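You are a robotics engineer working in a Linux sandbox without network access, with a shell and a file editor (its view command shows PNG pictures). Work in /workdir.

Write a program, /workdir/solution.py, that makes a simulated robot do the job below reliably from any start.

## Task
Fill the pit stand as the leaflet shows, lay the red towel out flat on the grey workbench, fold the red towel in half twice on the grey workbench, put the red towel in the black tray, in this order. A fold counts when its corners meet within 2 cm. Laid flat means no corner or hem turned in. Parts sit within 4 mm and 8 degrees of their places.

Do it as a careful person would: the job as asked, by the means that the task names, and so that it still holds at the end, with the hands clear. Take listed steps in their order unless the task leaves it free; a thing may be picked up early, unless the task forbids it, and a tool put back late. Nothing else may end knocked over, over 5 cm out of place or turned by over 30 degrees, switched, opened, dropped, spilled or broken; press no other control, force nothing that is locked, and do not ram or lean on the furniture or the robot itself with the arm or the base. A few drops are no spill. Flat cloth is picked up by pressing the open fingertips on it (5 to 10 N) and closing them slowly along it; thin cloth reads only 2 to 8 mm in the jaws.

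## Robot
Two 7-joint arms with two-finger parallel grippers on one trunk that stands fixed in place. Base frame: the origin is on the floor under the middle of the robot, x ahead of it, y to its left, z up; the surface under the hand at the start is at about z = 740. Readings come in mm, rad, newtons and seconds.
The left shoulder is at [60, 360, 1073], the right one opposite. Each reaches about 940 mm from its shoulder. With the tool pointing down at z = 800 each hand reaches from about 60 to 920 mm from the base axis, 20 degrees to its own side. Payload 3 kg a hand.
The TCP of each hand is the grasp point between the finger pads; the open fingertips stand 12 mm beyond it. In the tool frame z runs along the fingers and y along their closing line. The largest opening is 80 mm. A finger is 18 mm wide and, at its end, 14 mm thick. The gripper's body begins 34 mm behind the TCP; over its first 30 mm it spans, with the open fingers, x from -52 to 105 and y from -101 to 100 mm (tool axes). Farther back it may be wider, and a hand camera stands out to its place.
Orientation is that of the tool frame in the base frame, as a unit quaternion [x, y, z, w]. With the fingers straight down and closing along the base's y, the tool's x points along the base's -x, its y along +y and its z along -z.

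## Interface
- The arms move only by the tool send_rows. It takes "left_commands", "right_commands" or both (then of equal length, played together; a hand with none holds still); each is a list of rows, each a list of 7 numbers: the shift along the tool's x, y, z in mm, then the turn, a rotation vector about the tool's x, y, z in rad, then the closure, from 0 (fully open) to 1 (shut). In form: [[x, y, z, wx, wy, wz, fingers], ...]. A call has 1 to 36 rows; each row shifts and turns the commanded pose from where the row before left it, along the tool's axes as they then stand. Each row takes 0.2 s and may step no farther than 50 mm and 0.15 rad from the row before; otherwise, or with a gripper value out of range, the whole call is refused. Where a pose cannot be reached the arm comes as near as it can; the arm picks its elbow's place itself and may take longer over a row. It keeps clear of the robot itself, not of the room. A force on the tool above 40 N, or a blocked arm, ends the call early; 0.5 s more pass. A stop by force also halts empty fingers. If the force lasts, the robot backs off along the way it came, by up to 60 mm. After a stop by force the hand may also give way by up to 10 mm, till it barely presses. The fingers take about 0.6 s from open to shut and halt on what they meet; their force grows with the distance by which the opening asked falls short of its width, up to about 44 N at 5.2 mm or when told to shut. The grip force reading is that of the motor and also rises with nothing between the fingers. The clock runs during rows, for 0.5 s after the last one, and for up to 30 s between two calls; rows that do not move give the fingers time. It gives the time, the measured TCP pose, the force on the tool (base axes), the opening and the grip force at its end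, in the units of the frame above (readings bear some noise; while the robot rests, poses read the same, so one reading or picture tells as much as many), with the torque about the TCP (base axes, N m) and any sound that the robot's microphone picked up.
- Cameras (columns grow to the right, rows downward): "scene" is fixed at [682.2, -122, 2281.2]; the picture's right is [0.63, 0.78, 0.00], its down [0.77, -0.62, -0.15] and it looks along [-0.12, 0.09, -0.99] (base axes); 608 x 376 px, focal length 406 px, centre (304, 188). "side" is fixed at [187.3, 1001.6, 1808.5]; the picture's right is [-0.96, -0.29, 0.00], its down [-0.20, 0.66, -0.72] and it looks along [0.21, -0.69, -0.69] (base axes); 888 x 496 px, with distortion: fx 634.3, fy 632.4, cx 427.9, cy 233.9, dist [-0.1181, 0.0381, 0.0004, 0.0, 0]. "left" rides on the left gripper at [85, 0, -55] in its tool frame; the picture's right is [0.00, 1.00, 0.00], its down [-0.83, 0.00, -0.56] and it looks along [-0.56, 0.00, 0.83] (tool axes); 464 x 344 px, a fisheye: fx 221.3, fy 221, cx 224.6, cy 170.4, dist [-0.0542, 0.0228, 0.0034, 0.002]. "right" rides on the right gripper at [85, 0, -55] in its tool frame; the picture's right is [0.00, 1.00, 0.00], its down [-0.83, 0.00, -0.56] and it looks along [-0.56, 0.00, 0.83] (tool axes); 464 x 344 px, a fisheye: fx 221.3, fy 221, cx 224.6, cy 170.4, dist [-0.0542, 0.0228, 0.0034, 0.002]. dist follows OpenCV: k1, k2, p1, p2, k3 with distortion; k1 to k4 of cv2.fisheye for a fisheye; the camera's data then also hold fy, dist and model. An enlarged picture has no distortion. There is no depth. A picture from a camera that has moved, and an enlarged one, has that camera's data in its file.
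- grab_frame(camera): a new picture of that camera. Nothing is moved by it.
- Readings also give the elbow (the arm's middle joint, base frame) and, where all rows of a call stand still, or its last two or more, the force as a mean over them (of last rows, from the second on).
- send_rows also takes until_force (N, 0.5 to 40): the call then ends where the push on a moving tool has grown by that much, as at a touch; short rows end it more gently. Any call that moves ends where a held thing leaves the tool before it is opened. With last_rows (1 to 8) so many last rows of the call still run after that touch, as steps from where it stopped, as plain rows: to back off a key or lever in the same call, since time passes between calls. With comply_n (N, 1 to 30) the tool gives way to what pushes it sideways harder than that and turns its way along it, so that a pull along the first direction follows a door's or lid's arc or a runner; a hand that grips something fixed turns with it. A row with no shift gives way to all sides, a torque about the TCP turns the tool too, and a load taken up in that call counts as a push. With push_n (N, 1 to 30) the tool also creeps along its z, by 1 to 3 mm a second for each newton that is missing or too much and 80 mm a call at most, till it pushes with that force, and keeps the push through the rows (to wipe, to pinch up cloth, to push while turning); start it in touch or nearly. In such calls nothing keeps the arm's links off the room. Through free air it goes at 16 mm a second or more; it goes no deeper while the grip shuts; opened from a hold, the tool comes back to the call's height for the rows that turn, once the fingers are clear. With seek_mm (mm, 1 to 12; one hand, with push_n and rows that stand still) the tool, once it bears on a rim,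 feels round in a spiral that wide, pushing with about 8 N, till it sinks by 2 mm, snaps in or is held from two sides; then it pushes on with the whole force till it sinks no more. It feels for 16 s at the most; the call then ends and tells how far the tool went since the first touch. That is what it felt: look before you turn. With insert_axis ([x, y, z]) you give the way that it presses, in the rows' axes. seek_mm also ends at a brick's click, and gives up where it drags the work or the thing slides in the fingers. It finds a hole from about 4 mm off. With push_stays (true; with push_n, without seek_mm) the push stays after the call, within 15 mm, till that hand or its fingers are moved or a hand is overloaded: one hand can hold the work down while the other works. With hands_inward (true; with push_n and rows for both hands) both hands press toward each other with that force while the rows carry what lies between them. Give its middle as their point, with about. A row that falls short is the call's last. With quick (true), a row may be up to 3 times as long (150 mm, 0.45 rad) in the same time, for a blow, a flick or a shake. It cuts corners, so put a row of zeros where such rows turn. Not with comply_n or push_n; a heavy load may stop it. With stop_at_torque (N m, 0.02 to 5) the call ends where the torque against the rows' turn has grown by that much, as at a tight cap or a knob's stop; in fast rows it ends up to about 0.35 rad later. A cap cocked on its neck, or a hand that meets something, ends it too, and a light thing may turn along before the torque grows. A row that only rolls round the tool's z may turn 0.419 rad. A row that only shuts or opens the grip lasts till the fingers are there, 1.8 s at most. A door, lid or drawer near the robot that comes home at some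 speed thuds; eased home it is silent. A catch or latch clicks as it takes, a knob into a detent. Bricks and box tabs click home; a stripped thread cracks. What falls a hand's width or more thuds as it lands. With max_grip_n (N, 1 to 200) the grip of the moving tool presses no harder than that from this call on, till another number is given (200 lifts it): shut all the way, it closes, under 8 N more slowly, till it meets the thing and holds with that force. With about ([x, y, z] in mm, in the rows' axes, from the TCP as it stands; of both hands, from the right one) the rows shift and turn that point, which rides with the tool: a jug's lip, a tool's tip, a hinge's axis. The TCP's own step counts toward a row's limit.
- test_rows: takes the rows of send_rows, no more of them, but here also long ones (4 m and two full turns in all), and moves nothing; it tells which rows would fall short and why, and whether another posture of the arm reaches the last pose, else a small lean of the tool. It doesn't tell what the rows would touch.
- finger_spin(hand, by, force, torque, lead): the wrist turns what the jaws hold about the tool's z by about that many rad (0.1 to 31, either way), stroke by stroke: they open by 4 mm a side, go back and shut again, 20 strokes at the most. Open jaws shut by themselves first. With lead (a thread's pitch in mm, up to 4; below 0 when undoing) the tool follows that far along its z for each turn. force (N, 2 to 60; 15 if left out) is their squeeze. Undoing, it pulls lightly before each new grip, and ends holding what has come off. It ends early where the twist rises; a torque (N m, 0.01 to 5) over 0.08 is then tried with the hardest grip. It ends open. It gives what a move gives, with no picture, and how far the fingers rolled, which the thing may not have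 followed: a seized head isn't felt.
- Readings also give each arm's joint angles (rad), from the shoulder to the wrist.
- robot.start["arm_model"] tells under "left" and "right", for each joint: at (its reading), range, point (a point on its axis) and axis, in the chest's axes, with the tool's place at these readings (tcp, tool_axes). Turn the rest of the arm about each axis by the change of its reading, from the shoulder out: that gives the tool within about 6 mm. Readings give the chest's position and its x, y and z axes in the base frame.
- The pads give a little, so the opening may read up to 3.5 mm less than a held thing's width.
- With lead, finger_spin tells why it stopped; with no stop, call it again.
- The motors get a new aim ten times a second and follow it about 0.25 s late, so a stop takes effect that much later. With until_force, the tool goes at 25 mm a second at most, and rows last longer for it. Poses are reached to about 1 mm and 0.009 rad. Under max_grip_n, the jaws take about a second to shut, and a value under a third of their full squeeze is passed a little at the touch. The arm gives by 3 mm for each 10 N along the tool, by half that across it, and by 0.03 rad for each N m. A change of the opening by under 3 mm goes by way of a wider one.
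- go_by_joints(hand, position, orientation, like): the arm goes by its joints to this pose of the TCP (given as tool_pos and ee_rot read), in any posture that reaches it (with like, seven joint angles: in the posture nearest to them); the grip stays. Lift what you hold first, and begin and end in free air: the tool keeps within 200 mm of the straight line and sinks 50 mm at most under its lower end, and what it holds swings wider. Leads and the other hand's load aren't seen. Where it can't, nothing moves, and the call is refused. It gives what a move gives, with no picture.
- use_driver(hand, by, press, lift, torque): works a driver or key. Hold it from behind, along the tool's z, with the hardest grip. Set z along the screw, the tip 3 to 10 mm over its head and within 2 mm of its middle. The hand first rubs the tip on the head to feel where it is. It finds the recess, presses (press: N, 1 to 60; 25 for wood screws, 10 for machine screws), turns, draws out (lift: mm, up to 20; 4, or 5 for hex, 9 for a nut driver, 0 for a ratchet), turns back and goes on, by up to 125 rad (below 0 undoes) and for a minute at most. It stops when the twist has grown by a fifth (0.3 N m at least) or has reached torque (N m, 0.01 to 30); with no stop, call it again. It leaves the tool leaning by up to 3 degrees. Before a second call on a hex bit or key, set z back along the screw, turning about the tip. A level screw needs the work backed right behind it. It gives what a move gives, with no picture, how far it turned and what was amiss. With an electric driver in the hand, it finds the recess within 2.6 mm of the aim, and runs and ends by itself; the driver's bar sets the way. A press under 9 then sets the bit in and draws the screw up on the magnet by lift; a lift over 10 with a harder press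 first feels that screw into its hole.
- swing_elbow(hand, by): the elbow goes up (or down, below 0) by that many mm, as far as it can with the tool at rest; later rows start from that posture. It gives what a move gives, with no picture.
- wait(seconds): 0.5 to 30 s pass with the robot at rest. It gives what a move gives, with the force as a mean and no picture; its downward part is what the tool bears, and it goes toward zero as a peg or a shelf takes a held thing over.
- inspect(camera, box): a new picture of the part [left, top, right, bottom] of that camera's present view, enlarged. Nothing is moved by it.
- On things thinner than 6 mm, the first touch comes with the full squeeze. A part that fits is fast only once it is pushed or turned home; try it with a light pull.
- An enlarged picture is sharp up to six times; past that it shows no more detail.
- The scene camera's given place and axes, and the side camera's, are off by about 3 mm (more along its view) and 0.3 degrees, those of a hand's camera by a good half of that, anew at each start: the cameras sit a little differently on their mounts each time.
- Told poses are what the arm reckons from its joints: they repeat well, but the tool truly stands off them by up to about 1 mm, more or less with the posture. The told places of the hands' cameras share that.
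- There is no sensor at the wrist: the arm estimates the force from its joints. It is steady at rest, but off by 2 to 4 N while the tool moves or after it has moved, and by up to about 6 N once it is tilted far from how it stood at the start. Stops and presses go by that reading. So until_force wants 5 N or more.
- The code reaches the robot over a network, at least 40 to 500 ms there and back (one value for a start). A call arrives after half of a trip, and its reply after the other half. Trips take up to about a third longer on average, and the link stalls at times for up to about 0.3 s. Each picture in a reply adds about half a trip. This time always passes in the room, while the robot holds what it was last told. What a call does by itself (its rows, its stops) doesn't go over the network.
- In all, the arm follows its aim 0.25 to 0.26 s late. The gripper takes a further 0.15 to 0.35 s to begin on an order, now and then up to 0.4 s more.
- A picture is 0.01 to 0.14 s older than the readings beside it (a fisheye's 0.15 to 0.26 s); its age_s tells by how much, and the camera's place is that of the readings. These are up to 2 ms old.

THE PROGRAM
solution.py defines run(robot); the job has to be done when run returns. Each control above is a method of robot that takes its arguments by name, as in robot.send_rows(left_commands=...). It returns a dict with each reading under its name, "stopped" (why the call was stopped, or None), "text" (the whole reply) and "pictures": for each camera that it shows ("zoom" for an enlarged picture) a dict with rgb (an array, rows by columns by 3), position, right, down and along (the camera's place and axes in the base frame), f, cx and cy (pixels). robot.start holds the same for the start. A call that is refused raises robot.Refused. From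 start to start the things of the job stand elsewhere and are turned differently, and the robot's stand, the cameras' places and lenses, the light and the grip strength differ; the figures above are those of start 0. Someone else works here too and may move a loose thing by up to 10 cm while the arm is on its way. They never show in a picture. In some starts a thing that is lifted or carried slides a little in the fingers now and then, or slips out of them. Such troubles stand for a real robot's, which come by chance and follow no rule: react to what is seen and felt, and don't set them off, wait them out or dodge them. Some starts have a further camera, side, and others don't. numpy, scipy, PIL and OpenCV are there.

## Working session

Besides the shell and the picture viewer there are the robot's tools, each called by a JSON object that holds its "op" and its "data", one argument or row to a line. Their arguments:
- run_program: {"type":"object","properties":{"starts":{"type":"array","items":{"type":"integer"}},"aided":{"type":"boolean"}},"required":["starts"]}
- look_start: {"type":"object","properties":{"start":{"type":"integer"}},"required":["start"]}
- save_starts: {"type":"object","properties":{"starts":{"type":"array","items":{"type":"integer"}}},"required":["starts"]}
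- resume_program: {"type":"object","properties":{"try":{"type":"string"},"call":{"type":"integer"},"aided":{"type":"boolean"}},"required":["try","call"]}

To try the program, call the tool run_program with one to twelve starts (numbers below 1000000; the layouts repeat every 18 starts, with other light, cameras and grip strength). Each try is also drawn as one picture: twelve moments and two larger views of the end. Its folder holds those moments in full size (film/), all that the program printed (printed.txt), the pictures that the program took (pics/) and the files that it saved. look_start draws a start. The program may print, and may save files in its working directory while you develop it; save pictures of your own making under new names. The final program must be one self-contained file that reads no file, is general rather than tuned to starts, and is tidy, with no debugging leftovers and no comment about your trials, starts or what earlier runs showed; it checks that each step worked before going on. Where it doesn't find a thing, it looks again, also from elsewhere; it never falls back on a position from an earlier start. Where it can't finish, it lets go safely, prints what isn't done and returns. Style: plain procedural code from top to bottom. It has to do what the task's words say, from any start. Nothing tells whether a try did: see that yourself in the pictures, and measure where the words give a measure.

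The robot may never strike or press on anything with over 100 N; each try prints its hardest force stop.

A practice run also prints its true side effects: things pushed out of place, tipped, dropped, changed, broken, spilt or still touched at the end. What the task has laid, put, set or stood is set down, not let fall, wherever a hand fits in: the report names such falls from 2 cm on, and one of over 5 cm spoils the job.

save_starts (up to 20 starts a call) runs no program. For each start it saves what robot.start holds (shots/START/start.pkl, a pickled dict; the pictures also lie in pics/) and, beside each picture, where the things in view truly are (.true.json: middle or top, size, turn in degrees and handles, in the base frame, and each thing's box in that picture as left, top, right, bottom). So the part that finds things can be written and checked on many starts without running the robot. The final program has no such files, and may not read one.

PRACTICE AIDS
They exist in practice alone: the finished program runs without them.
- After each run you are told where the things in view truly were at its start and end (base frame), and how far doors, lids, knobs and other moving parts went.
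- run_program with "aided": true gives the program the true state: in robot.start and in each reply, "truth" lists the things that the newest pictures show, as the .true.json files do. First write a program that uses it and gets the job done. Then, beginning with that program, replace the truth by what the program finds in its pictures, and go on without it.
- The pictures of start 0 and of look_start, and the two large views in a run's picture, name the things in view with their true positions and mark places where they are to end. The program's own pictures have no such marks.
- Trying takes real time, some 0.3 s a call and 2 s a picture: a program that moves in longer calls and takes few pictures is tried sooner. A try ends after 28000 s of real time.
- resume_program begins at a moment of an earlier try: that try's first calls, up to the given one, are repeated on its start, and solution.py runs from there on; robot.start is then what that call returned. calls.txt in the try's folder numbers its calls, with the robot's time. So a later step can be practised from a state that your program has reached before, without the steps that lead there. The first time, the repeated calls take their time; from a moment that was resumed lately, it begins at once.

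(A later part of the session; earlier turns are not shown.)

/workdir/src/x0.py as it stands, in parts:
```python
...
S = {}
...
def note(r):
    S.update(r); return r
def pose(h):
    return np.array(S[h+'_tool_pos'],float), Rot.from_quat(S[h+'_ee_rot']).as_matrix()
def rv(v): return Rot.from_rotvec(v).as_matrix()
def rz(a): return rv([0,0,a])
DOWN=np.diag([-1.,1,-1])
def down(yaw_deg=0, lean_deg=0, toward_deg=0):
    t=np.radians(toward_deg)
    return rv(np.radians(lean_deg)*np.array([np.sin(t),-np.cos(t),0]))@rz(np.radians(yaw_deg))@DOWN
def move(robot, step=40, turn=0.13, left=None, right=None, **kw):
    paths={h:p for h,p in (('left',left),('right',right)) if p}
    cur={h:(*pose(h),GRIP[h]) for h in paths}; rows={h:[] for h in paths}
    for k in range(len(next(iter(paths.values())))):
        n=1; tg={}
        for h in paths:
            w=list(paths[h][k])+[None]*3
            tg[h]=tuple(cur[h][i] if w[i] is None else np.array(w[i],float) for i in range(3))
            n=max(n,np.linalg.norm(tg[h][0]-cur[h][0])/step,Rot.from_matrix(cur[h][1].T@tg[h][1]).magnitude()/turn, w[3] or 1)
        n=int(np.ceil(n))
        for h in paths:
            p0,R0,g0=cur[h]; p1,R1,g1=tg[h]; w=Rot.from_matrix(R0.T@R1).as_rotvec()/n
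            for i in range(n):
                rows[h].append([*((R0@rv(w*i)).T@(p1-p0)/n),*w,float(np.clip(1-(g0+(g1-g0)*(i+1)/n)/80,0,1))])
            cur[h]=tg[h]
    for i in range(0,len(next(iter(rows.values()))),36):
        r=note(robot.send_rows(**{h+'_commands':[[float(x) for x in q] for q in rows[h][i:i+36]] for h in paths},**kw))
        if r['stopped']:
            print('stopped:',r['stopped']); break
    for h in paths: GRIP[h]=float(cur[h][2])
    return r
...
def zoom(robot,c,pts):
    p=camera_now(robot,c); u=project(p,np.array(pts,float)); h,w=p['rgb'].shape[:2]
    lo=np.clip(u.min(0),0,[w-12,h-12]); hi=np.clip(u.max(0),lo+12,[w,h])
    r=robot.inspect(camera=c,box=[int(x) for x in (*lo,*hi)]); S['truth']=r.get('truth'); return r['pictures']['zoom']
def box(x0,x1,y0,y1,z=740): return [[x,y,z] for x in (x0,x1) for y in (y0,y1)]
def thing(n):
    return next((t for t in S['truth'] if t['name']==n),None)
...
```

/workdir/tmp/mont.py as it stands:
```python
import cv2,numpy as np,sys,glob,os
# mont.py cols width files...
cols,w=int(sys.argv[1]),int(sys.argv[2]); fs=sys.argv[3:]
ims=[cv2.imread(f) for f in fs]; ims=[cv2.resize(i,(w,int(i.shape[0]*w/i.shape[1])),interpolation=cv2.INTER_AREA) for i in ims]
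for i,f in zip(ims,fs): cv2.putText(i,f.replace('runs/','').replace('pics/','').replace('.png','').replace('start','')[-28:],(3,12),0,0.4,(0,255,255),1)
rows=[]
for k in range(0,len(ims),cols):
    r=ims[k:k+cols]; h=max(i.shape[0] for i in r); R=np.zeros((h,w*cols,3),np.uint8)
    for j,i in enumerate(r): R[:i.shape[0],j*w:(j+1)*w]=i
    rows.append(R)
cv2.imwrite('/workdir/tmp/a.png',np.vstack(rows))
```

{"op": "run_program", "data": {
  "starts": [3],
  "aided": true
}}

```text
start 3: the program ran to its end; ended at 37 s after 20 calls; force stops 0; side effects: pit towel is still touched; picture: runs/004_start3/film.png
truly, at the start (base frame, mm): pit stand middle [326.0, 386.0, 751.0], turned -86.0 degrees; red oil tube middle [520.0, 205.0, 779.0], turned -15.0 degrees; yellow oil tube middle [646.0, 308.0, 779.0], turned 105.0 degrees; green oil tube middle [576.0, 413.0, 785.0], turned -38.0 degrees; hard case battery middle [683.0, 375.0, 769.0], turned 145.0 degrees; hard case battery middle [410.0, 178.0, 769.0], turned -75.0 degrees; purple nut driver middle [496.0, 340.0, 754.0], turned -90.0 degrees; orange nut driver middle [496.0, 436.0, 754.0], turned -90.0 degrees; teal nut driver middle [496.0, 244.0, 754.0], turned -90.0 degrees; pink nut driver middle [496.0, 388.0, 754.0], turned -90.0 degrees; silver nut driver middle [496.0, 292.0, 754.0], turned -90.0 degrees; red towel middle [700.0, -229.0, 759.0], its own corners [[665.0, -208.0, 743.0], [618.0, -326.0, 743.0], [835.0, -287.0, 744.0], [669.0, -76.0, 744.0]], 42% lying open; grey workbench top [670.0, 90.0, 740.0], turned 90.0 degrees; towel tray top [393.0, -282.0, 744.0], turned -96.0 degrees; pit kit board middle [530.0, 340.0, 743.0], turned -90.0 degrees; pit stand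 leaflet middle [840.0, 264.0, 873.0], turned -95.0 degrees
truly, at the end (base frame, mm): pit stand middle [326.0, 386.0, 751.0], turned -86.0 degrees; red oil tube middle [520.0, 205.0, 779.0], turned -15.0 degrees; yellow oil tube middle [646.0, 308.0, 779.0], turned 105.0 degrees; green oil tube middle [576.0, 413.0, 785.0], turned -38.0 degrees; hard case battery middle [683.0, 375.0, 769.0], turned 145.0 degrees; hard case battery middle [410.0, 178.0, 769.0], turned -75.0 degrees; purple nut driver middle [496.0, 340.0, 754.0], turned -90.0 degrees; orange nut driver middle [496.0, 436.0, 754.0], turned -90.0 degrees; teal nut driver middle [496.0, 244.0, 754.0], turned -90.0 degrees; pink nut driver middle [496.0, 388.0, 754.0], turned -90.0 degrees; silver nut driver middle [496.0, 292.0, 754.0], turned -90.0 degrees; red towel middle [571.0, -272.0, 925.0], its own corners [[618.0, -310.0, 743.0], [590.0, -311.0, 885.0], [621.0, -279.0, 1120.0], [620.0, -280.0, 828.0]], 12% lying open; grey workbench top [670.0, 90.0, 740.0], turned 90.0 degrees; towel tray top [393.0, -282.0, 744.0], turned -96.0 degrees; black tray middle [393.0, -282.0, 755.0], turned -96.0 degrees
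stopped: stopped in row 5 (right hand): the force on the tool changed by as much as was asked; the commanded pose now lies on the row's line, as far along as the tool got
touch t 4.6 right [ 815.4 -278.8  757.8] F [-0.3, 0.2, 1.7] w 40.0 gf 0.1 q [0.127, 1.112, -0.031, 1.131, 0.038, 0.899, 0.44] el [378.0, -322.1, 1138.7]
pinched t 14.1 right [ 816.7 -278.3  756.6] F [1.0, -0.8, 6.9] w 6.2 gf 7.0 q [0.129, 1.115, -0.033, 1.131, 0.037, 0.887, 0.438] el [378.1, -322.0, 1137.9]
up t 15.9 right [ 813.2 -278.7  785.7] F [0.9, 0.5, -0.4] w 4.3 gf 23.7 q [0.129, 1.047, -0.033, 1.175, 0.038, 0.923, 0.443] el [373.0, -321.8, 1160.0]
a 18.0 ([[657.0, -208.0, 743.0], [590.0, -316.0, 743.0], [719.0, -329.0, 799.0], [727.0, -86.0, 744.0]], 0.31, 803.0)
touch t 25.2 left [721.6 -98.9 790.5] F [1.6, 0.9, 0.9] w 40.0 gf 0.0 q [0.651, 1.412, -0.152, 0.489, 0.157, 1.236, 0.576] el [326.0, 173.0, 1042.1]
pinched t 27.2 left [720.  -98.4 781.9] F [-0.3, 1.8, -0.5] w 36.0 gf 0.0 q [0.658, 1.395, -0.155, 0.546, 0.162, 1.197, 0.571] el [325.0, 171.0, 1048.0]
up t 28.8 left [720.  -98.2 783.3] F [1.4, 1.2, 0.2] w 0.0 gf 18.9 q [0.641, 1.496, -0.157, 0.354, 0.161, 1.285, 0.583] el [325.0, 178.1, 1014.9]
 t 32.9 left [ 602.2    0.6 1119.8] F [1.5, 0.1, -0.3] w 0.0 gf 19.2 q [0.674, 0.297, -0.103, 1.546, 0.035, 1.304, 0.565] el [198.9, 260.2, 1350.9]
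 t 32.9 right [ 599.3 -239.9 1118.6] F [1.0, 0.0, -1.8] w 4.2 gf 23.7 q [0.124, -0.017, 0.096, 1.965, 0.002, 1.196, 0.218] el [135.0, -343.0, 1389.9]
hang 32.9 ([[618.0, -263.0, 743.0], [588.0, -268.0, 883.0], [619.0, -239.0, 1119.0], [625.0, -236.0, 828.0]], 0.12, 1121.0)
 t 34.9 left [ 602.1    0.5 1120.3] F [2.1, 0.6, 0.5] w 0.0 gf 18.3 q [0.674, 0.298, -0.103, 1.545, 0.035, 1.306, 0.564] el [198.9, 260.2, 1350.9]
 t 34.9 right [ 599.8 -260.1 1120.2] F [0.7, 1.1, -0.5] w 4.2 gf 23.7 q [0.105, -0.028, 0.077, 1.974, 0.002, 1.196, 0.182] el [132.0, -346.0, 1390.9]
hang 34.9 ([[618.0, -283.0, 743.0], [590.0, -288.0, 884.0], [620.0, -259.0, 1120.0], [620.0, -256.0, 827.0]], 0.12, 1122.0)
 t 36.8 left [ 602.1    0.4 1120.3] F [2.3, 0.9, 0.5] w 0.0 gf 18.5 q [0.674, 0.298, -0.103, 1.545, 0.035, 1.306, 0.564] el [198.9, 260.2, 1350.9]
 t 36.8 right [ 600.4 -279.7 1120.7] F [0.5, -0.4, -0.2] w 4.2 gf 23.8 q [0.087, -0.037, 0.058, 1.983, 0.002, 1.196, 0.145] el [130.0, -349.0, 1392.0]
hang 36.8 ([[618.0, -310.0, 743.0], [589.0, -312.0, 885.0], [621.0, -279.0, 1120.0], [623.0, -283.0, 828.0]], 0.12, 1123.0)
55.63282489776611
```

```bash
cd /workdir; d=$(ls -d runs/* | tail -1); cut -c1-170 $d/printed.txt; python3 tmp/mont.py 4 420 $d/pics/*_zoom.png
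```

```text
stopped: stopped in row 5 (right hand): the force on the tool changed by as much as was asked; the commanded pose now lies on the row's line, as far along as the tool got
touch t 4.6 right [ 815.4 -278.8  757.8] F [-0.3, 0.2, 1.7] w 40.0 gf 0.1 q [0.127, 1.112, -0.031, 1.131, 0.038, 0.899, 0.44] el [378.0, -322.1, 1138.7]
pinched t 14.1 right [ 816.7 -278.3  756.6] F [1.0, -0.8, 6.9] w 6.2 gf 7.0 q [0.129, 1.115, -0.033, 1.131, 0.037, 0.887, 0.438] el [378.1, -322.0, 1137.9]
up t 15.9 right [ 813.2 -278.7  785.7] F [0.9, 0.5, -0.4] w 4.3 gf 23.7 q [0.129, 1.047, -0.033, 1.175, 0.038, 0.923, 0.443] el [373.0, -321.8, 1160.0]
a 18.0 ([[657.0, -208.0, 743.0], [590.0, -316.0, 743.0], [719.0, -329.0, 799.0], [727.0, -86.0, 744.0]], 0.31, 803.0)
touch t 25.2 left [721.6 -98.9 790.5] F [1.6, 0.9, 0.9] w 40.0 gf 0.0 q [0.651, 1.412, -0.152, 0.489, 0.157, 1.236, 0.576] el [326.0, 173.0, 1042.1]
pinched t 27.2 left [720.  -98.4 781.9] F [-0.3, 1.8, -0.5] w 36.0 gf 0.0 q [0.658, 1.395, -0.155, 0.546, 0.162, 1.197, 0.571] el [325.0, 171.0, 1048.0]
up t 28.8 left [720.  -98.2 783.3] F [1.4, 1.2, 0.2] w 0.0 gf 18.9 q [0.641, 1.496, -0.157, 0.354, 0.161, 1.285, 0.583] el [325.0, 178.1, 1014.9]
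 t 32.9 left [ 602.2    0.6 1119.8] F [1.5, 0.1, -0.3] w 0.0 gf 19.2 q [0.674, 0.297, -0.103, 1.546, 0.035, 1.304, 0.565] el [198.9, 260.2, 1350.9]
 t 32.9 right [ 599.3 -239.9 1118.6] F [1.0, 0.0, -1.8] w 4.2 gf 23.7 q [0.124, -0.017, 0.096, 1.965, 0.002, 1.196, 0.218] el [135.0, -343.0, 1389.9]
hang 32.9 ([[618.0, -263.0, 743.0], [588.0, -268.0, 883.0], [619.0, -239.0, 1119.0], [625.0, -236.0, 828.0]], 0.12, 1121.0)
 t 34.9 left [ 602.1    0.5 1120.3] F [2.1, 0.6, 0.5] w 0.0 gf 18.3 q [0.674, 0.298, -0.103, 1.545, 0.035, 1.306, 0.564] el [198.9, 260.2, 1350.9]
 t 34.9 right [ 599.8 -260.1 1120.2] F [0.7, 1.1, -0.5] w 4.2 gf 23.7 q [0.105, -0.028, 0.077, 1.974, 0.002, 1.196, 0.182] el [132.0, -346.0, 1390.9]
hang 34.9 ([[618.0, -283.0, 743.0], [590.0, -288.0, 884.0], [620.0, -259.0, 1120.0], [620.0, -256.0, 827.0]], 0.12, 1122.0)
 t 36.8 left [ 602.1    0.4 1120.3] F [2.3, 0.9, 0.5] w 0.0 gf 18.5 q [0.674, 0.298, -0.103, 1.545, 0.035, 1.306, 0.564] el [198.9, 260.2, 1350.9]
 t 36.8 right [ 600.4 -279.7 1120.7] F [0.5, -0.4, -0.2] w 4.2 gf 23.8 q [0.087, -0.037, 0.058, 1.983, 0.002, 1.196, 0.145] el [130.0, -349.0, 1392.0]
hang 36.8 ([[618.0, -310.0, 743.0], [589.0, -312.0, 885.0], [621.0, -279.0, 1120.0], [623.0, -283.0, 828.0]], 0.12, 1123.0)
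55.63282489776611
```

View /workdir/tmp/a.png

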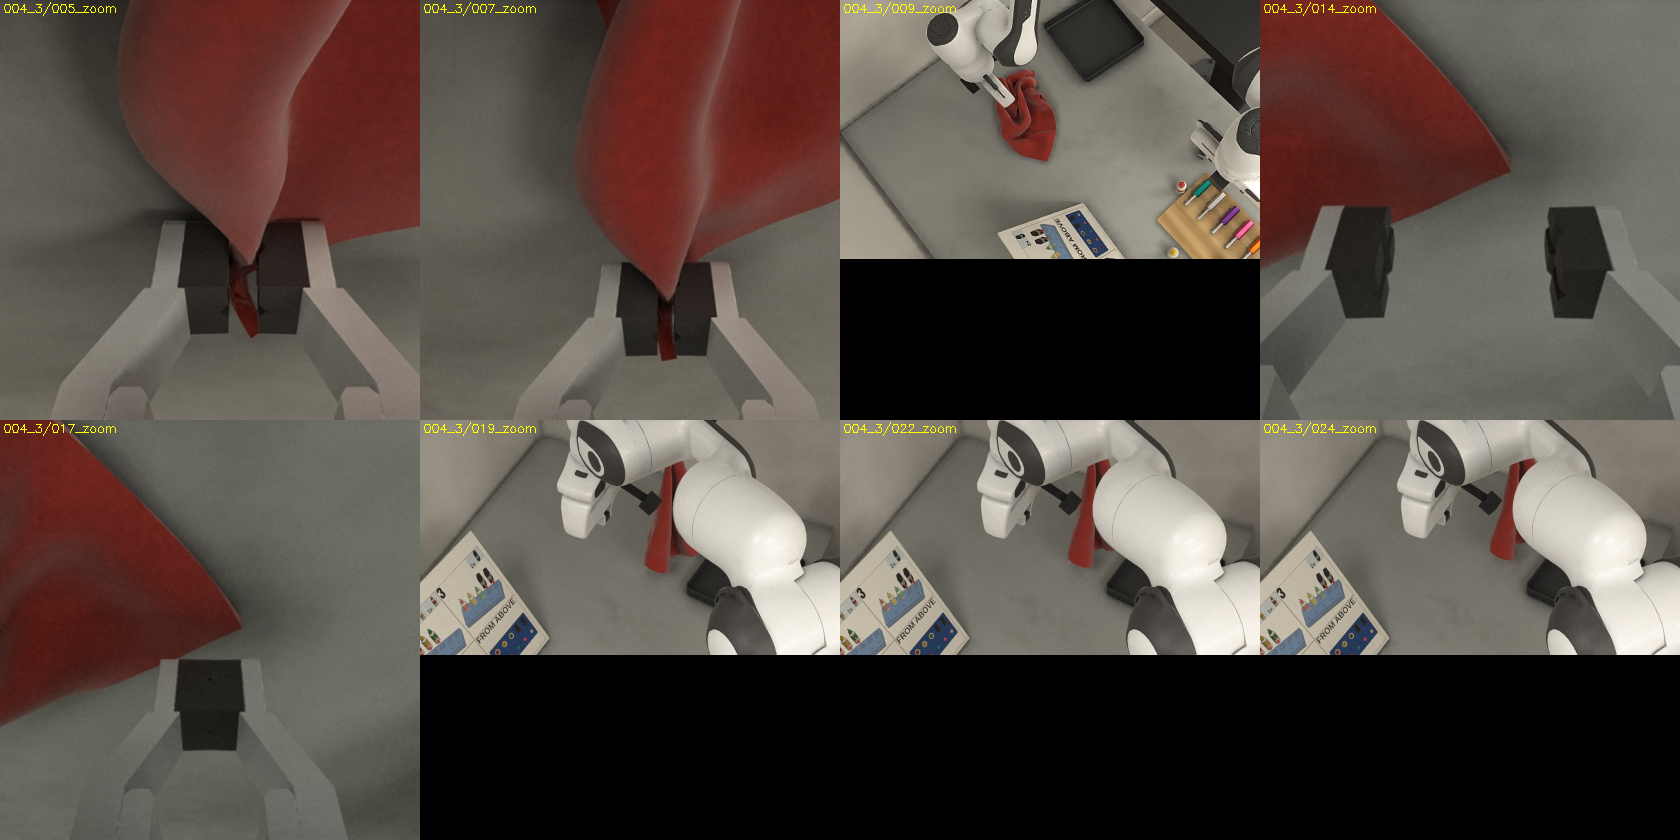

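```bash
cd /workdir; cat > src/x1.py <<'E'
def st(h,tag=''):
    print(tag,'t',S['time_s'],h,np.array(S[h+'_tool_pos']),'F',S[h+'_ft_force'],'w',S[h+'_width'])
def tw(robot,tag,c='scene',pts=None):
    zoom(robot,c,pts or box(400,900,-450,100)); t=thing('red towel'); print(tag,S['time_s'],t and (np.array(t['own_corners']).astype(int).tolist(),t['lies_open'],t['top_z'])); return t
def pinch(robot,h,xy,R,op):
    move(robot,**{h:[([*xy,850],R,op),([*xy,770],R)]})
    move(robot,step=5,until_force=5,**{h:[([*xy,745],R)]}); st(h,'touch')
    move(robot,push_n=7,**{h:[(None,None,op,2),(None,None,0,6),(None,None,0,3)]}); st(h,'pinched')
    move(robot,step=10,**{h:[([*xy,775],R)]}); st(h,'up')
    P,_=pose(h); zoom(robot,h,[P+d for d in box(-45,45,-45,45,-20)])
def run(robot):
    note(robot.start); robot.start0=robot.start
    t0=time.time()
    t=thing('red towel'); c=np.array(t['own_corners'])[:,:2]; m=np.array(t['centre'][:2])
    u=lambda v:v/np.linalg.norm(v)
    pinch(robot,'right',c[2]+22*u(m-c[2]),down(-20),40)
    pinch(robot,'left',c[3]+22*u(m-c[3]),down(-70,10,110),40)
    move(robot,step=25,left=[([620,20,1100],down(-90))],right=[([620,-210,1100],down(-90))]); st('left');st('right')
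    for d in (230,250,270):
        move(robot,step=10,right=[([620,-d,1100],None),(None,None,None,3)]); st('left');st('right')
        tw(robot,'hang','side',box(550,650,-300,60,780)+box(550,650,-300,60,1150))
    zoom(robot,'left',box(500,700,-300,60,780)+box(550,650,-300,0,1080))
    print(time.time()-t0)
E
./mk x0 x1
```

```text
(no output)
```

{"op": "run_program", "data": {
  "starts": [3],
  "aided": true
}}

```text
start 3: the program ran to its end; ended at 35 s after 18 calls; force stops 0; side effects: pit towel is still touched; picture: runs/005_start3/film.png
truly, at the start (base frame, mm): pit stand middle [326.0, 386.0, 751.0], turned -86.0 degrees; red oil tube middle [520.0, 205.0, 779.0], turned -15.0 degrees; yellow oil tube middle [646.0, 308.0, 779.0], turned 105.0 degrees; green oil tube middle [576.0, 413.0, 785.0], turned -38.0 degrees; hard case battery middle [683.0, 375.0, 769.0], turned 145.0 degrees; hard case battery middle [410.0, 178.0, 769.0], turned -75.0 degrees; purple nut driver middle [496.0, 340.0, 754.0], turned -90.0 degrees; orange nut driver middle [496.0, 436.0, 754.0], turned -90.0 degrees; teal nut driver middle [496.0, 244.0, 754.0], turned -90.0 degrees; pink nut driver middle [496.0, 388.0, 754.0], turned -90.0 degrees; silver nut driver middle [496.0, 292.0, 754.0], turned -90.0 degrees; red towel middle [700.0, -229.0, 759.0], its own corners [[665.0, -208.0, 743.0], [618.0, -326.0, 743.0], [835.0, -287.0, 744.0], [669.0, -76.0, 744.0]], 42% lying open; grey workbench top [670.0, 90.0, 740.0], turned 90.0 degrees; towel tray top [393.0, -282.0, 744.0], turned -96.0 degrees; pit kit board middle [530.0, 340.0, 743.0], turned -90.0 degrees; pit stand leaflet middle [840.0, 264.0, 873.0], turned -95.0 degrees
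truly, at the end (base frame, mm): pit stand middle [326.0, 386.0, 751.0], turned -86.0 degrees; red oil tube middle [520.0, 205.0, 779.0], turned -15.0 degrees; yellow oil tube middle [646.0, 308.0, 779.0], turned 105.0 degrees; green oil tube middle [576.0, 413.0, 785.0], turned -38.0 degrees; hard case battery middle [683.0, 375.0, 769.0], turned 145.0 degrees; hard case battery middle [410.0, 178.0, 769.0], turned -75.0 degrees; purple nut driver middle [496.0, 340.0, 754.0], turned -90.0 degrees; orange nut driver middle [496.0, 436.0, 754.0], turned -90.0 degrees; teal nut driver middle [496.0, 244.0, 754.0], turned -90.0 degrees; pink nut driver middle [496.0, 388.0, 754.0], turned -90.0 degrees; silver nut driver middle [496.0, 292.0, 754.0], turned -90.0 degrees; red towel middle [617.0, -241.0, 896.0], its own corners [[659.0, -214.0, 743.0], [578.0, -168.0, 864.0], [622.0, -291.0, 1099.0], [634.0, -296.0, 803.0]], 13% lying open; grey workbench top [670.0, 90.0, 740.0], turned 90.0 degrees; towel tray top [393.0, -282.0, 744.0], turned -96.0 degrees; black tray middle [393.0, -282.0, 755.0], turned -96.0 degrees; pit stand leaflet middle [840.0, 264.0, 873.0], turned -95.0 degrees
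stopped: stopped in row 5 (right hand): the force on the tool changed by as much as was asked; the commanded pose now lies on the row's line, as far along as the tool got
touch t 5.3 right [ 815.6 -277.5  757.7] F [1.5, -0.9, 1.4] w 40.0
pinched t 13.8 right [ 815.9 -277.6  756.5] F [0.9, -0.9, 7.1] w 7.2
up t 15.6 right [ 814.2 -279.2  770. ] F [0.4, 0.2, -1.5] w 6.2
touch t 20.2 left [671.4 -93.5 845.5] F [-0.6, -0.2, 1.2] w 40.0
pinched t 23.4 left [670.9 -91.2 830.6] F [1.1, 1.6, 1.5] w 0.0
up t 24.3 left [670.7 -91.2 830.3] F [0.8, 1.5, 1.4] w 0.0
 t 28.6 left [ 619.3   18.9 1099.6] F [1.0, 1.8, 0.1] w 0.0
 t 28.6 right [ 619.  -210.3 1100.5] F [0.0, -0.7, -0.7] w 6.1
 t 30.2 left [ 619.4   18.8 1099.4] F [0.6, 1.4, -0.3] w 0.0
 t 30.2 right [ 620.8 -229.6 1099.5] F [0.3, -0.3, -1.7] w 6.1
hang 30.2 ([[657, -193, 743], [584, -124, 863], [622, -250, 1099], [629, -251, 802]], 0.13, 1099.0)
 t 32.3 left [ 619.4   18.7 1099.4] F [0.2, 1.5, 0.8] w 0.0
 t 32.3 right [ 619.6 -250.2 1100.5] F [1.3, 0.9, -1.1] w 6.1
hang 32.3 ([[655, -194, 743], [588, -142, 865], [621, -271, 1100], [627, -267, 802]], 0.13, 1100.0)
 t 34.2 left [ 619.4   18.9 1099.4] F [0.7, 1.4, 0.9] w 0.0
 t 34.2 right [ 620.5 -270.  1099.7] F [-0.1, 1.1, -1.7] w 6.1
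hang 34.2 ([[659, -214, 743], [586, -163, 864], [622, -291, 1099], [633, -296, 803]], 0.13, 1099.0)
62.22265338897705
```

```bash
cd /workdir; d=$(ls -d runs/* | tail -1); python3 tmp/mont.py 4 420 $d/pics/*_zoom.png $d/film/0[68]*; cat $d/calls.txt | tail -8
```

```text
11 28.6 s send_rows
12 30.2 s send_rows
13 30.4 s inspect
14 32.3 s send_rows
15 32.5 s inspect
16 34.2 s send_rows
17 34.4 s inspect
18 34.6 s inspect
```

View /workdir/tmp/a.png

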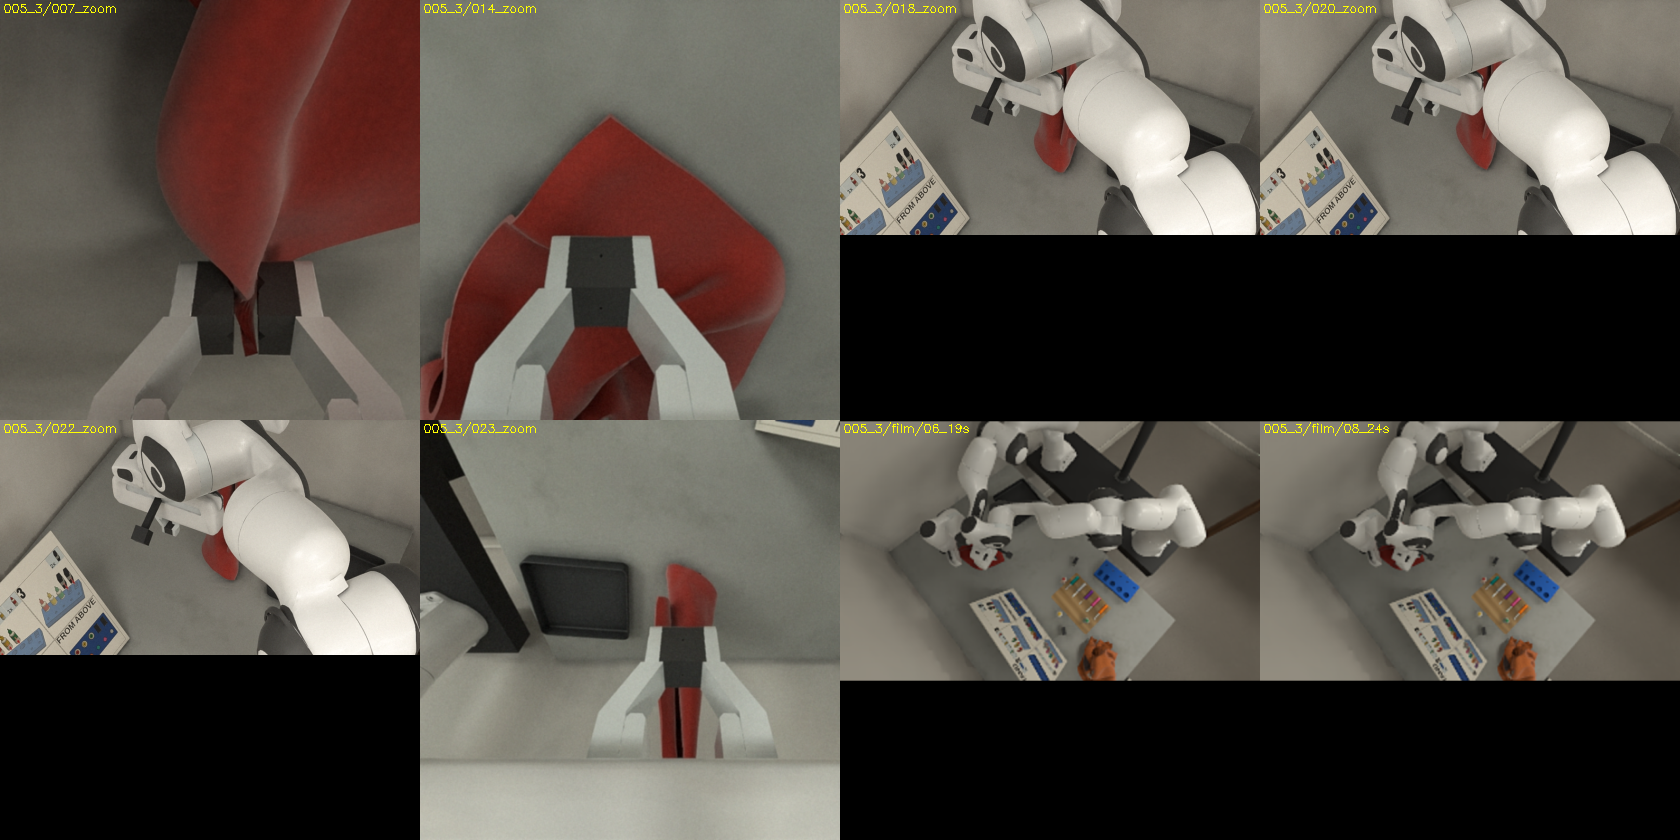

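```bash
cd /workdir; python3 - <<'E'
s=open('src/x0.py').read()
s=s.replace("""    S.update(r); return r""","""    S.update(r)
    for l in r['text'].split('\\n'):
        if not l.startswith(('left_','right_','time_s','chest','left joints','right joints','stopped in row')) and len(l)>6: print('  >>',l[:330])
    return r""").replace("print('stopped:',r['stopped']); break","print('stopped:',r['stopped'][:70]); break")
open('src/x0.py','w').write(s)
s=open('src/x1.py').read()
a=s.index("    pinch(robot,'right'")
s=s[:a]+"""    pinch(robot,'right',c[2]+22*u(m-c[2]),down(-20),36)
    pinch(robot,'left',c[3]+22*u(m-c[3]),down(120,30,120),36)
    move(robot,step=25,left=[([620,20,1100],down(90,30,90))],right=[([620,-210,1100],down(-90,20,-90))]); st('left');st('right')
    for d in (230,250,270):
        move(robot,step=10,right=[([620,-d,1100],None),(None,None,None,3)]); st('left');st('right')
        tw(robot,'hang','side',box(550,650,-300,60,780)+box(550,650,-300,60,1150))
    zoom(robot,'left',box(500,700,-300,60,780)+box(550,650,-300,0,1080))
"""
s=s.replace("down(-20),36","down(160),36").replace("down(-90,20,-90)","down(90,20,-90)").replace("down(120,30,120)","down(-60,20,120)").replace("down(90,30,90)","down(-90,30,90)")
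open('src/x1.py','w').write(s)
E
./mk x0 x1
```

```text
(no output)
```

{"op": "run_program", "data": {
  "starts": [3],
  "aided": true
}}

```text
start 3: the program ran to its end; ended at 33 s after 18 calls; force stops 0; side effects: pit towel is still touched; picture: runs/006_start3/film.png
truly, at the start (base frame, mm): pit stand middle [326.0, 386.0, 751.0], turned -86.0 degrees; red oil tube middle [520.0, 205.0, 779.0], turned -15.0 degrees; yellow oil tube middle [646.0, 308.0, 779.0], turned 105.0 degrees; green oil tube middle [576.0, 413.0, 785.0], turned -38.0 degrees; hard case battery middle [683.0, 375.0, 769.0], turned 145.0 degrees; hard case battery middle [410.0, 178.0, 769.0], turned -75.0 degrees; purple nut driver middle [496.0, 340.0, 754.0], turned -90.0 degrees; orange nut driver middle [496.0, 436.0, 754.0], turned -90.0 degrees; teal nut driver middle [496.0, 244.0, 754.0], turned -90.0 degrees; pink nut driver middle [496.0, 388.0, 754.0], turned -90.0 degrees; silver nut driver middle [496.0, 292.0, 754.0], turned -90.0 degrees; red towel middle [700.0, -229.0, 759.0], its own corners [[665.0, -208.0, 743.0], [618.0, -326.0, 743.0], [835.0, -287.0, 744.0], [669.0, -76.0, 744.0]], 42% lying open; grey workbench top [670.0, 90.0, 740.0], turned 90.0 degrees; towel tray top [393.0, -282.0, 744.0], turned -96.0 degrees; pit kit board middle [530.0, 340.0, 743.0], turned -90.0 degrees; pit stand leaflet middle [840.0, 264.0, 873.0], turned -95.0 degrees
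truly, at the end (base frame, mm): pit stand middle [326.0, 386.0, 751.0], turned -86.0 degrees; red oil tube middle [520.0, 205.0, 779.0], turned -15.0 degrees; yellow oil tube middle [646.0, 308.0, 779.0], turned 105.0 degrees; green oil tube middle [576.0, 413.0, 785.0], turned -38.0 degrees; hard case battery middle [683.0, 375.0, 769.0], turned 145.0 degrees; hard case battery middle [410.0, 178.0, 769.0], turned -75.0 degrees; purple nut driver middle [496.0, 340.0, 754.0], turned -90.0 degrees; orange nut driver middle [496.0, 436.0, 754.0], turned -90.0 degrees; teal nut driver middle [496.0, 244.0, 754.0], turned -90.0 degrees; pink nut driver middle [496.0, 388.0, 754.0], turned -90.0 degrees; silver nut driver middle [496.0, 292.0, 754.0], turned -90.0 degrees; red towel middle [700.0, -229.0, 759.0], its own corners [[665.0, -208.0, 743.0], [618.0, -326.0, 743.0], [815.0, -268.0, 783.0], [669.0, -75.0, 744.0]], 39% lying open; grey workbench top [670.0, 90.0, 740.0], turned 90.0 degrees; towel tray top [393.0, -282.0, 744.0], turned -96.0 degrees; black tray middle [393.0, -282.0, 755.0], turned -96.0 degrees; pit stand leaflet middle [840.0, 264.0, 873.0], turned -95.0 degrees
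stopped: stopped in row 5 (right hand): the force on the tool changed by as muc
touch t 7.2 right [ 814.6 -279.   757.7] F [0.8, 0.0, 1.0] w 36.0
pinched t 16.3 right [ 815.6 -278.3  756.9] F [1.8, 0.1, 6.1] w 7.5
up t 17.9 right [ 813.8 -278.3  770.7] F [0.7, 0.2, 0.3] w 4.3
  >> left hand out of reach, approached as far as the arm can: row 12 (row 12: the arm is stretched; short by 28.0 mm and 0.07 rad)
  >> left hand out of reach, approached as far as the arm can: row 3 (row 3: the arm is stretched; short by 6.0 mm and 0.0 rad)
touch t 22.9 left [659.2 -75.2 849.5] F [0.7, 1.6, 0.0] w 35.9
pinched t 26.0 left [653.6 -65.2 816. ] F [1.4, 0.5, 0.3] w 0.0
  >> left hand out of reach, approached as far as the arm can: row 2 (row 2: the arm is stretched; short by 6.0 mm and 0.0 rad)
up t 27.0 left [657.9 -72.3 807.2] F [-0.5, 2.5, -0.6] w 0.0
  >> the right forearm leant on something, up to 46 N
  >> stops so far: 1
stopped: stopped in row 3 (right hand): the arm was blocked; the commanded pose
 t 29.2 left [657.  -68.4 821.2] F [0.3, 1.3, -0.8] w 0.0
 t 29.2 right [ 805.5 -273.5  784.1] F [-0.1, -1.8, -0.8] w 4.3
  >> the right forearm leant on something, up to 26 N
  >> stops so far: 2
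stopped: stopped in row 2 (right hand): the arm was blocked; the commanded pose
 t 30.2 left [656.1 -68.3 818.5] F [-0.3, 0.3, -1.4] w 0.0
 t 30.2 right [ 803.8 -269.9  783.9] F [1.6, -1.3, -1.2] w 4.3
hang 30.2 ([[665, -208, 743], [618, -326, 743], [820, -277, 783], [669, -75, 744]], 0.4, 804.0)
  >> the right forearm leant on something, up to 29 N
  >> stops so far: 3
stopped: stopped in row 2 (right hand): the arm was blocked; the commanded pose
 t 31.4 left [656.2 -68.3 818.6] F [0.0, 1.1, -0.7] w 0.0
 t 31.4 right [ 802.8 -268.2  784.1] F [1.4, 0.2, -1.3] w 4.3
hang 31.4 ([[665, -208, 743], [618, -326, 743], [819, -275, 783], [669, -75, 744]], 0.4, 804.0)
  >> the right forearm leant on something, up to 34 N
  >> stops so far: 4
stopped: stopped in row 2 (right hand): the arm was blocked; the commanded pose
 t 32.6 left [655.9 -68.  818.4] F [-0.8, 1.4, -0.7] w 0.0
 t 32.6 right [ 798.3 -262.1  783.1] F [0.5, -0.1, -1.3] w 4.3
hang 32.6 ([[665, -208, 743], [618, -326, 743], [815, -268, 783], [669, -75, 744]], 0.39, 804.0)
```

```bash
cd /workdir; d=$(ls -d runs/* | tail -1); python3 tmp/mont.py 4 420 $d/pics/*_zoom.png $d/film/0[68]*
```

```text
(no output)
```

View /workdir/tmp/a.png

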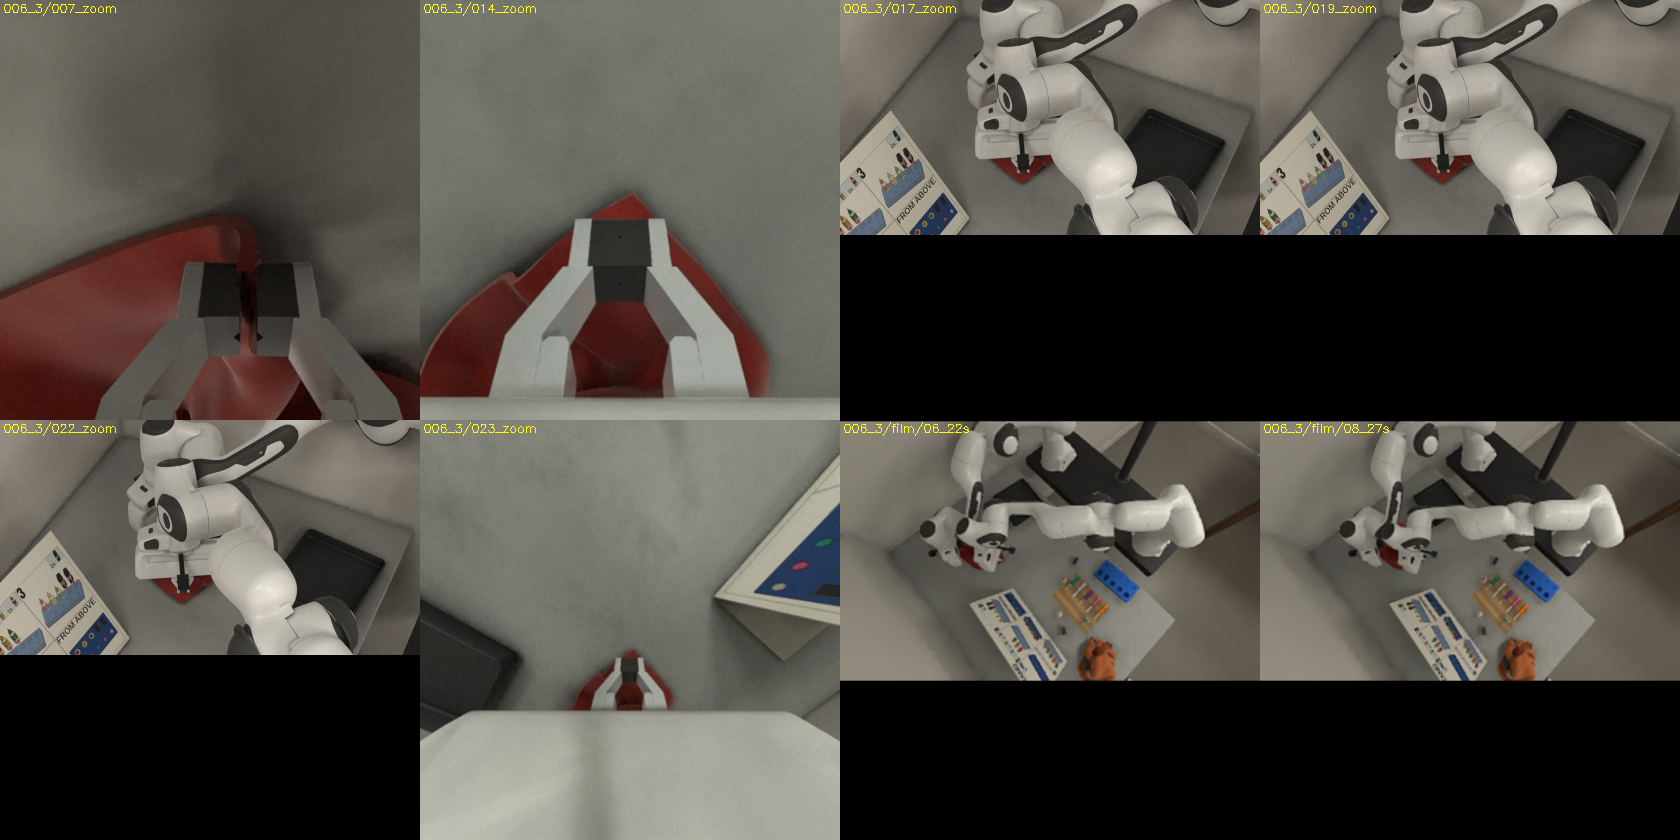

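```bash
cd /workdir; sed -i 's/np.array(\[np.sin(t),-np.cos(t),0\])/np.array([-np.sin(t),np.cos(t),0])/' src/x0.py; ./mk x0 x1
```

```text
(no output)
```

{"op": "run_program", "data": {
  "starts": [3],
  "aided": true
}}

```text
start 3: the program ran to its end; ended at 43 s after 18 calls; force stops 0; side effects: pit towel is still touched; picture: runs/007_start3/film.png
truly, at the start (base frame, mm): pit stand middle [326.0, 386.0, 751.0], turned -86.0 degrees; red oil tube middle [520.0, 205.0, 779.0], turned -15.0 degrees; yellow oil tube middle [646.0, 308.0, 779.0], turned 105.0 degrees; green oil tube middle [576.0, 413.0, 785.0], turned -38.0 degrees; hard case battery middle [683.0, 375.0, 769.0], turned 145.0 degrees; hard case battery middle [410.0, 178.0, 769.0], turned -75.0 degrees; purple nut driver middle [496.0, 340.0, 754.0], turned -90.0 degrees; orange nut driver middle [496.0, 436.0, 754.0], turned -90.0 degrees; teal nut driver middle [496.0, 244.0, 754.0], turned -90.0 degrees; pink nut driver middle [496.0, 388.0, 754.0], turned -90.0 degrees; silver nut driver middle [496.0, 292.0, 754.0], turned -90.0 degrees; red towel middle [700.0, -229.0, 759.0], its own corners [[665.0, -208.0, 743.0], [618.0, -326.0, 743.0], [835.0, -287.0, 744.0], [669.0, -76.0, 744.0]], 42% lying open; grey workbench top [670.0, 90.0, 740.0], turned 90.0 degrees; towel tray top [393.0, -282.0, 744.0], turned -96.0 degrees; pit kit board middle [530.0, 340.0, 743.0], turned -90.0 degrees; pit stand leaflet middle [840.0, 264.0, 873.0], turned -95.0 degrees
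truly, at the end (base frame, mm): pit stand middle [326.0, 386.0, 751.0], turned -86.0 degrees; red oil tube middle [520.0, 205.0, 779.0], turned -15.0 degrees; yellow oil tube middle [646.0, 308.0, 779.0], turned 105.0 degrees; green oil tube middle [576.0, 413.0, 785.0], turned -38.0 degrees; hard case battery middle [683.0, 375.0, 769.0], turned 145.0 degrees; hard case battery middle [410.0, 178.0, 769.0], turned -75.0 degrees; purple nut driver middle [496.0, 340.0, 754.0], turned -90.0 degrees; orange nut driver middle [496.0, 436.0, 754.0], turned -90.0 degrees; teal nut driver middle [496.0, 244.0, 754.0], turned -90.0 degrees; pink nut driver middle [496.0, 388.0, 754.0], turned -90.0 degrees; silver nut driver middle [496.0, 292.0, 754.0], turned -90.0 degrees; red towel middle [619.0, -243.0, 903.0], its own corners [[662.0, -220.0, 743.0], [595.0, -165.0, 870.0], [621.0, -290.0, 1093.0], [635.0, -319.0, 819.0]], 11% lying open; grey workbench top [670.0, 90.0, 740.0], turned 90.0 degrees; towel tray top [393.0, -282.0, 744.0], turned -96.0 degrees; black tray middle [393.0, -282.0, 755.0], turned -96.0 degrees; pit stand leaflet middle [840.0, 264.0, 873.0], turned -95.0 degrees
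stopped: stopped in row 5 (right hand): the force on the tool changed by as muc
touch t 7.2 right [ 814.6 -279.   757.7] F [0.8, 0.0, 1.0] w 36.0
pinched t 16.3 right [ 815.6 -278.3  756.9] F [1.8, 0.1, 6.1] w 7.5
up t 17.9 right [ 813.5 -279.   770.2] F [0.7, 0.2, 0.3] w 4.3
stopped: stopped in row 5 (left hand): the force on the tool changed by as much
touch t 23.3 left [674.5 -97.9 758.2] F [1.4, 1.5, 4.9] w 35.9
pinched t 31.2 left [674.3 -98.4 758. ] F [-0.4, 1.8, 6.6] w 0.0
up t 32.2 left [673.1 -97.2 772.3] F [0.9, -0.2, 1.6] w 0.0
 t 36.3 left [ 619.9   19.8 1100.2] F [1.5, -2.3, 1.5] w 0.0
 t 36.3 right [ 620.3 -211.1 1100.4] F [0.0, -0.5, -0.4] w 4.2
 t 38.0 left [ 619.9   19.8 1100.2] F [2.1, 0.0, 2.4] w 0.0
 t 38.0 right [ 620. -229. 1100.] F [1.2, 0.8, -0.6] w 4.2
hang 38.0 ([[655, -195, 743], [609, -122, 871], [621, -249, 1093], [612, -269, 817]], 0.11, 1103.0)
 t 40.1 left [ 619.9   19.7 1100.2] F [2.3, 0.1, 2.7] w 0.0
 t 40.1 right [ 620.2 -250.2 1100.1] F [1.0, 1.2, -0.5] w 4.2
hang 40.1 ([[657, -197, 743], [601, -144, 871], [621, -270, 1093], [611, -293, 818]], 0.11, 1103.0)
 t 42.0 left [ 619.9   19.8 1100.2] F [2.2, 0.4, 2.8] w 0.0
 t 42.0 right [ 620.1 -270.1 1099.7] F [-0.6, 0.8, -0.7] w 4.2
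hang 42.0 ([[662, -220, 743], [600, -162, 871], [621, -290, 1093], [623, -317, 819]], 0.11, 1103.0)
```

```bash
cd /workdir; d=$(ls -d runs/* | tail -1); python3 tmp/mont.py 4 420 $d/pics/*_zoom.png $d/film/0[68]*
```

```text
(no output)
```

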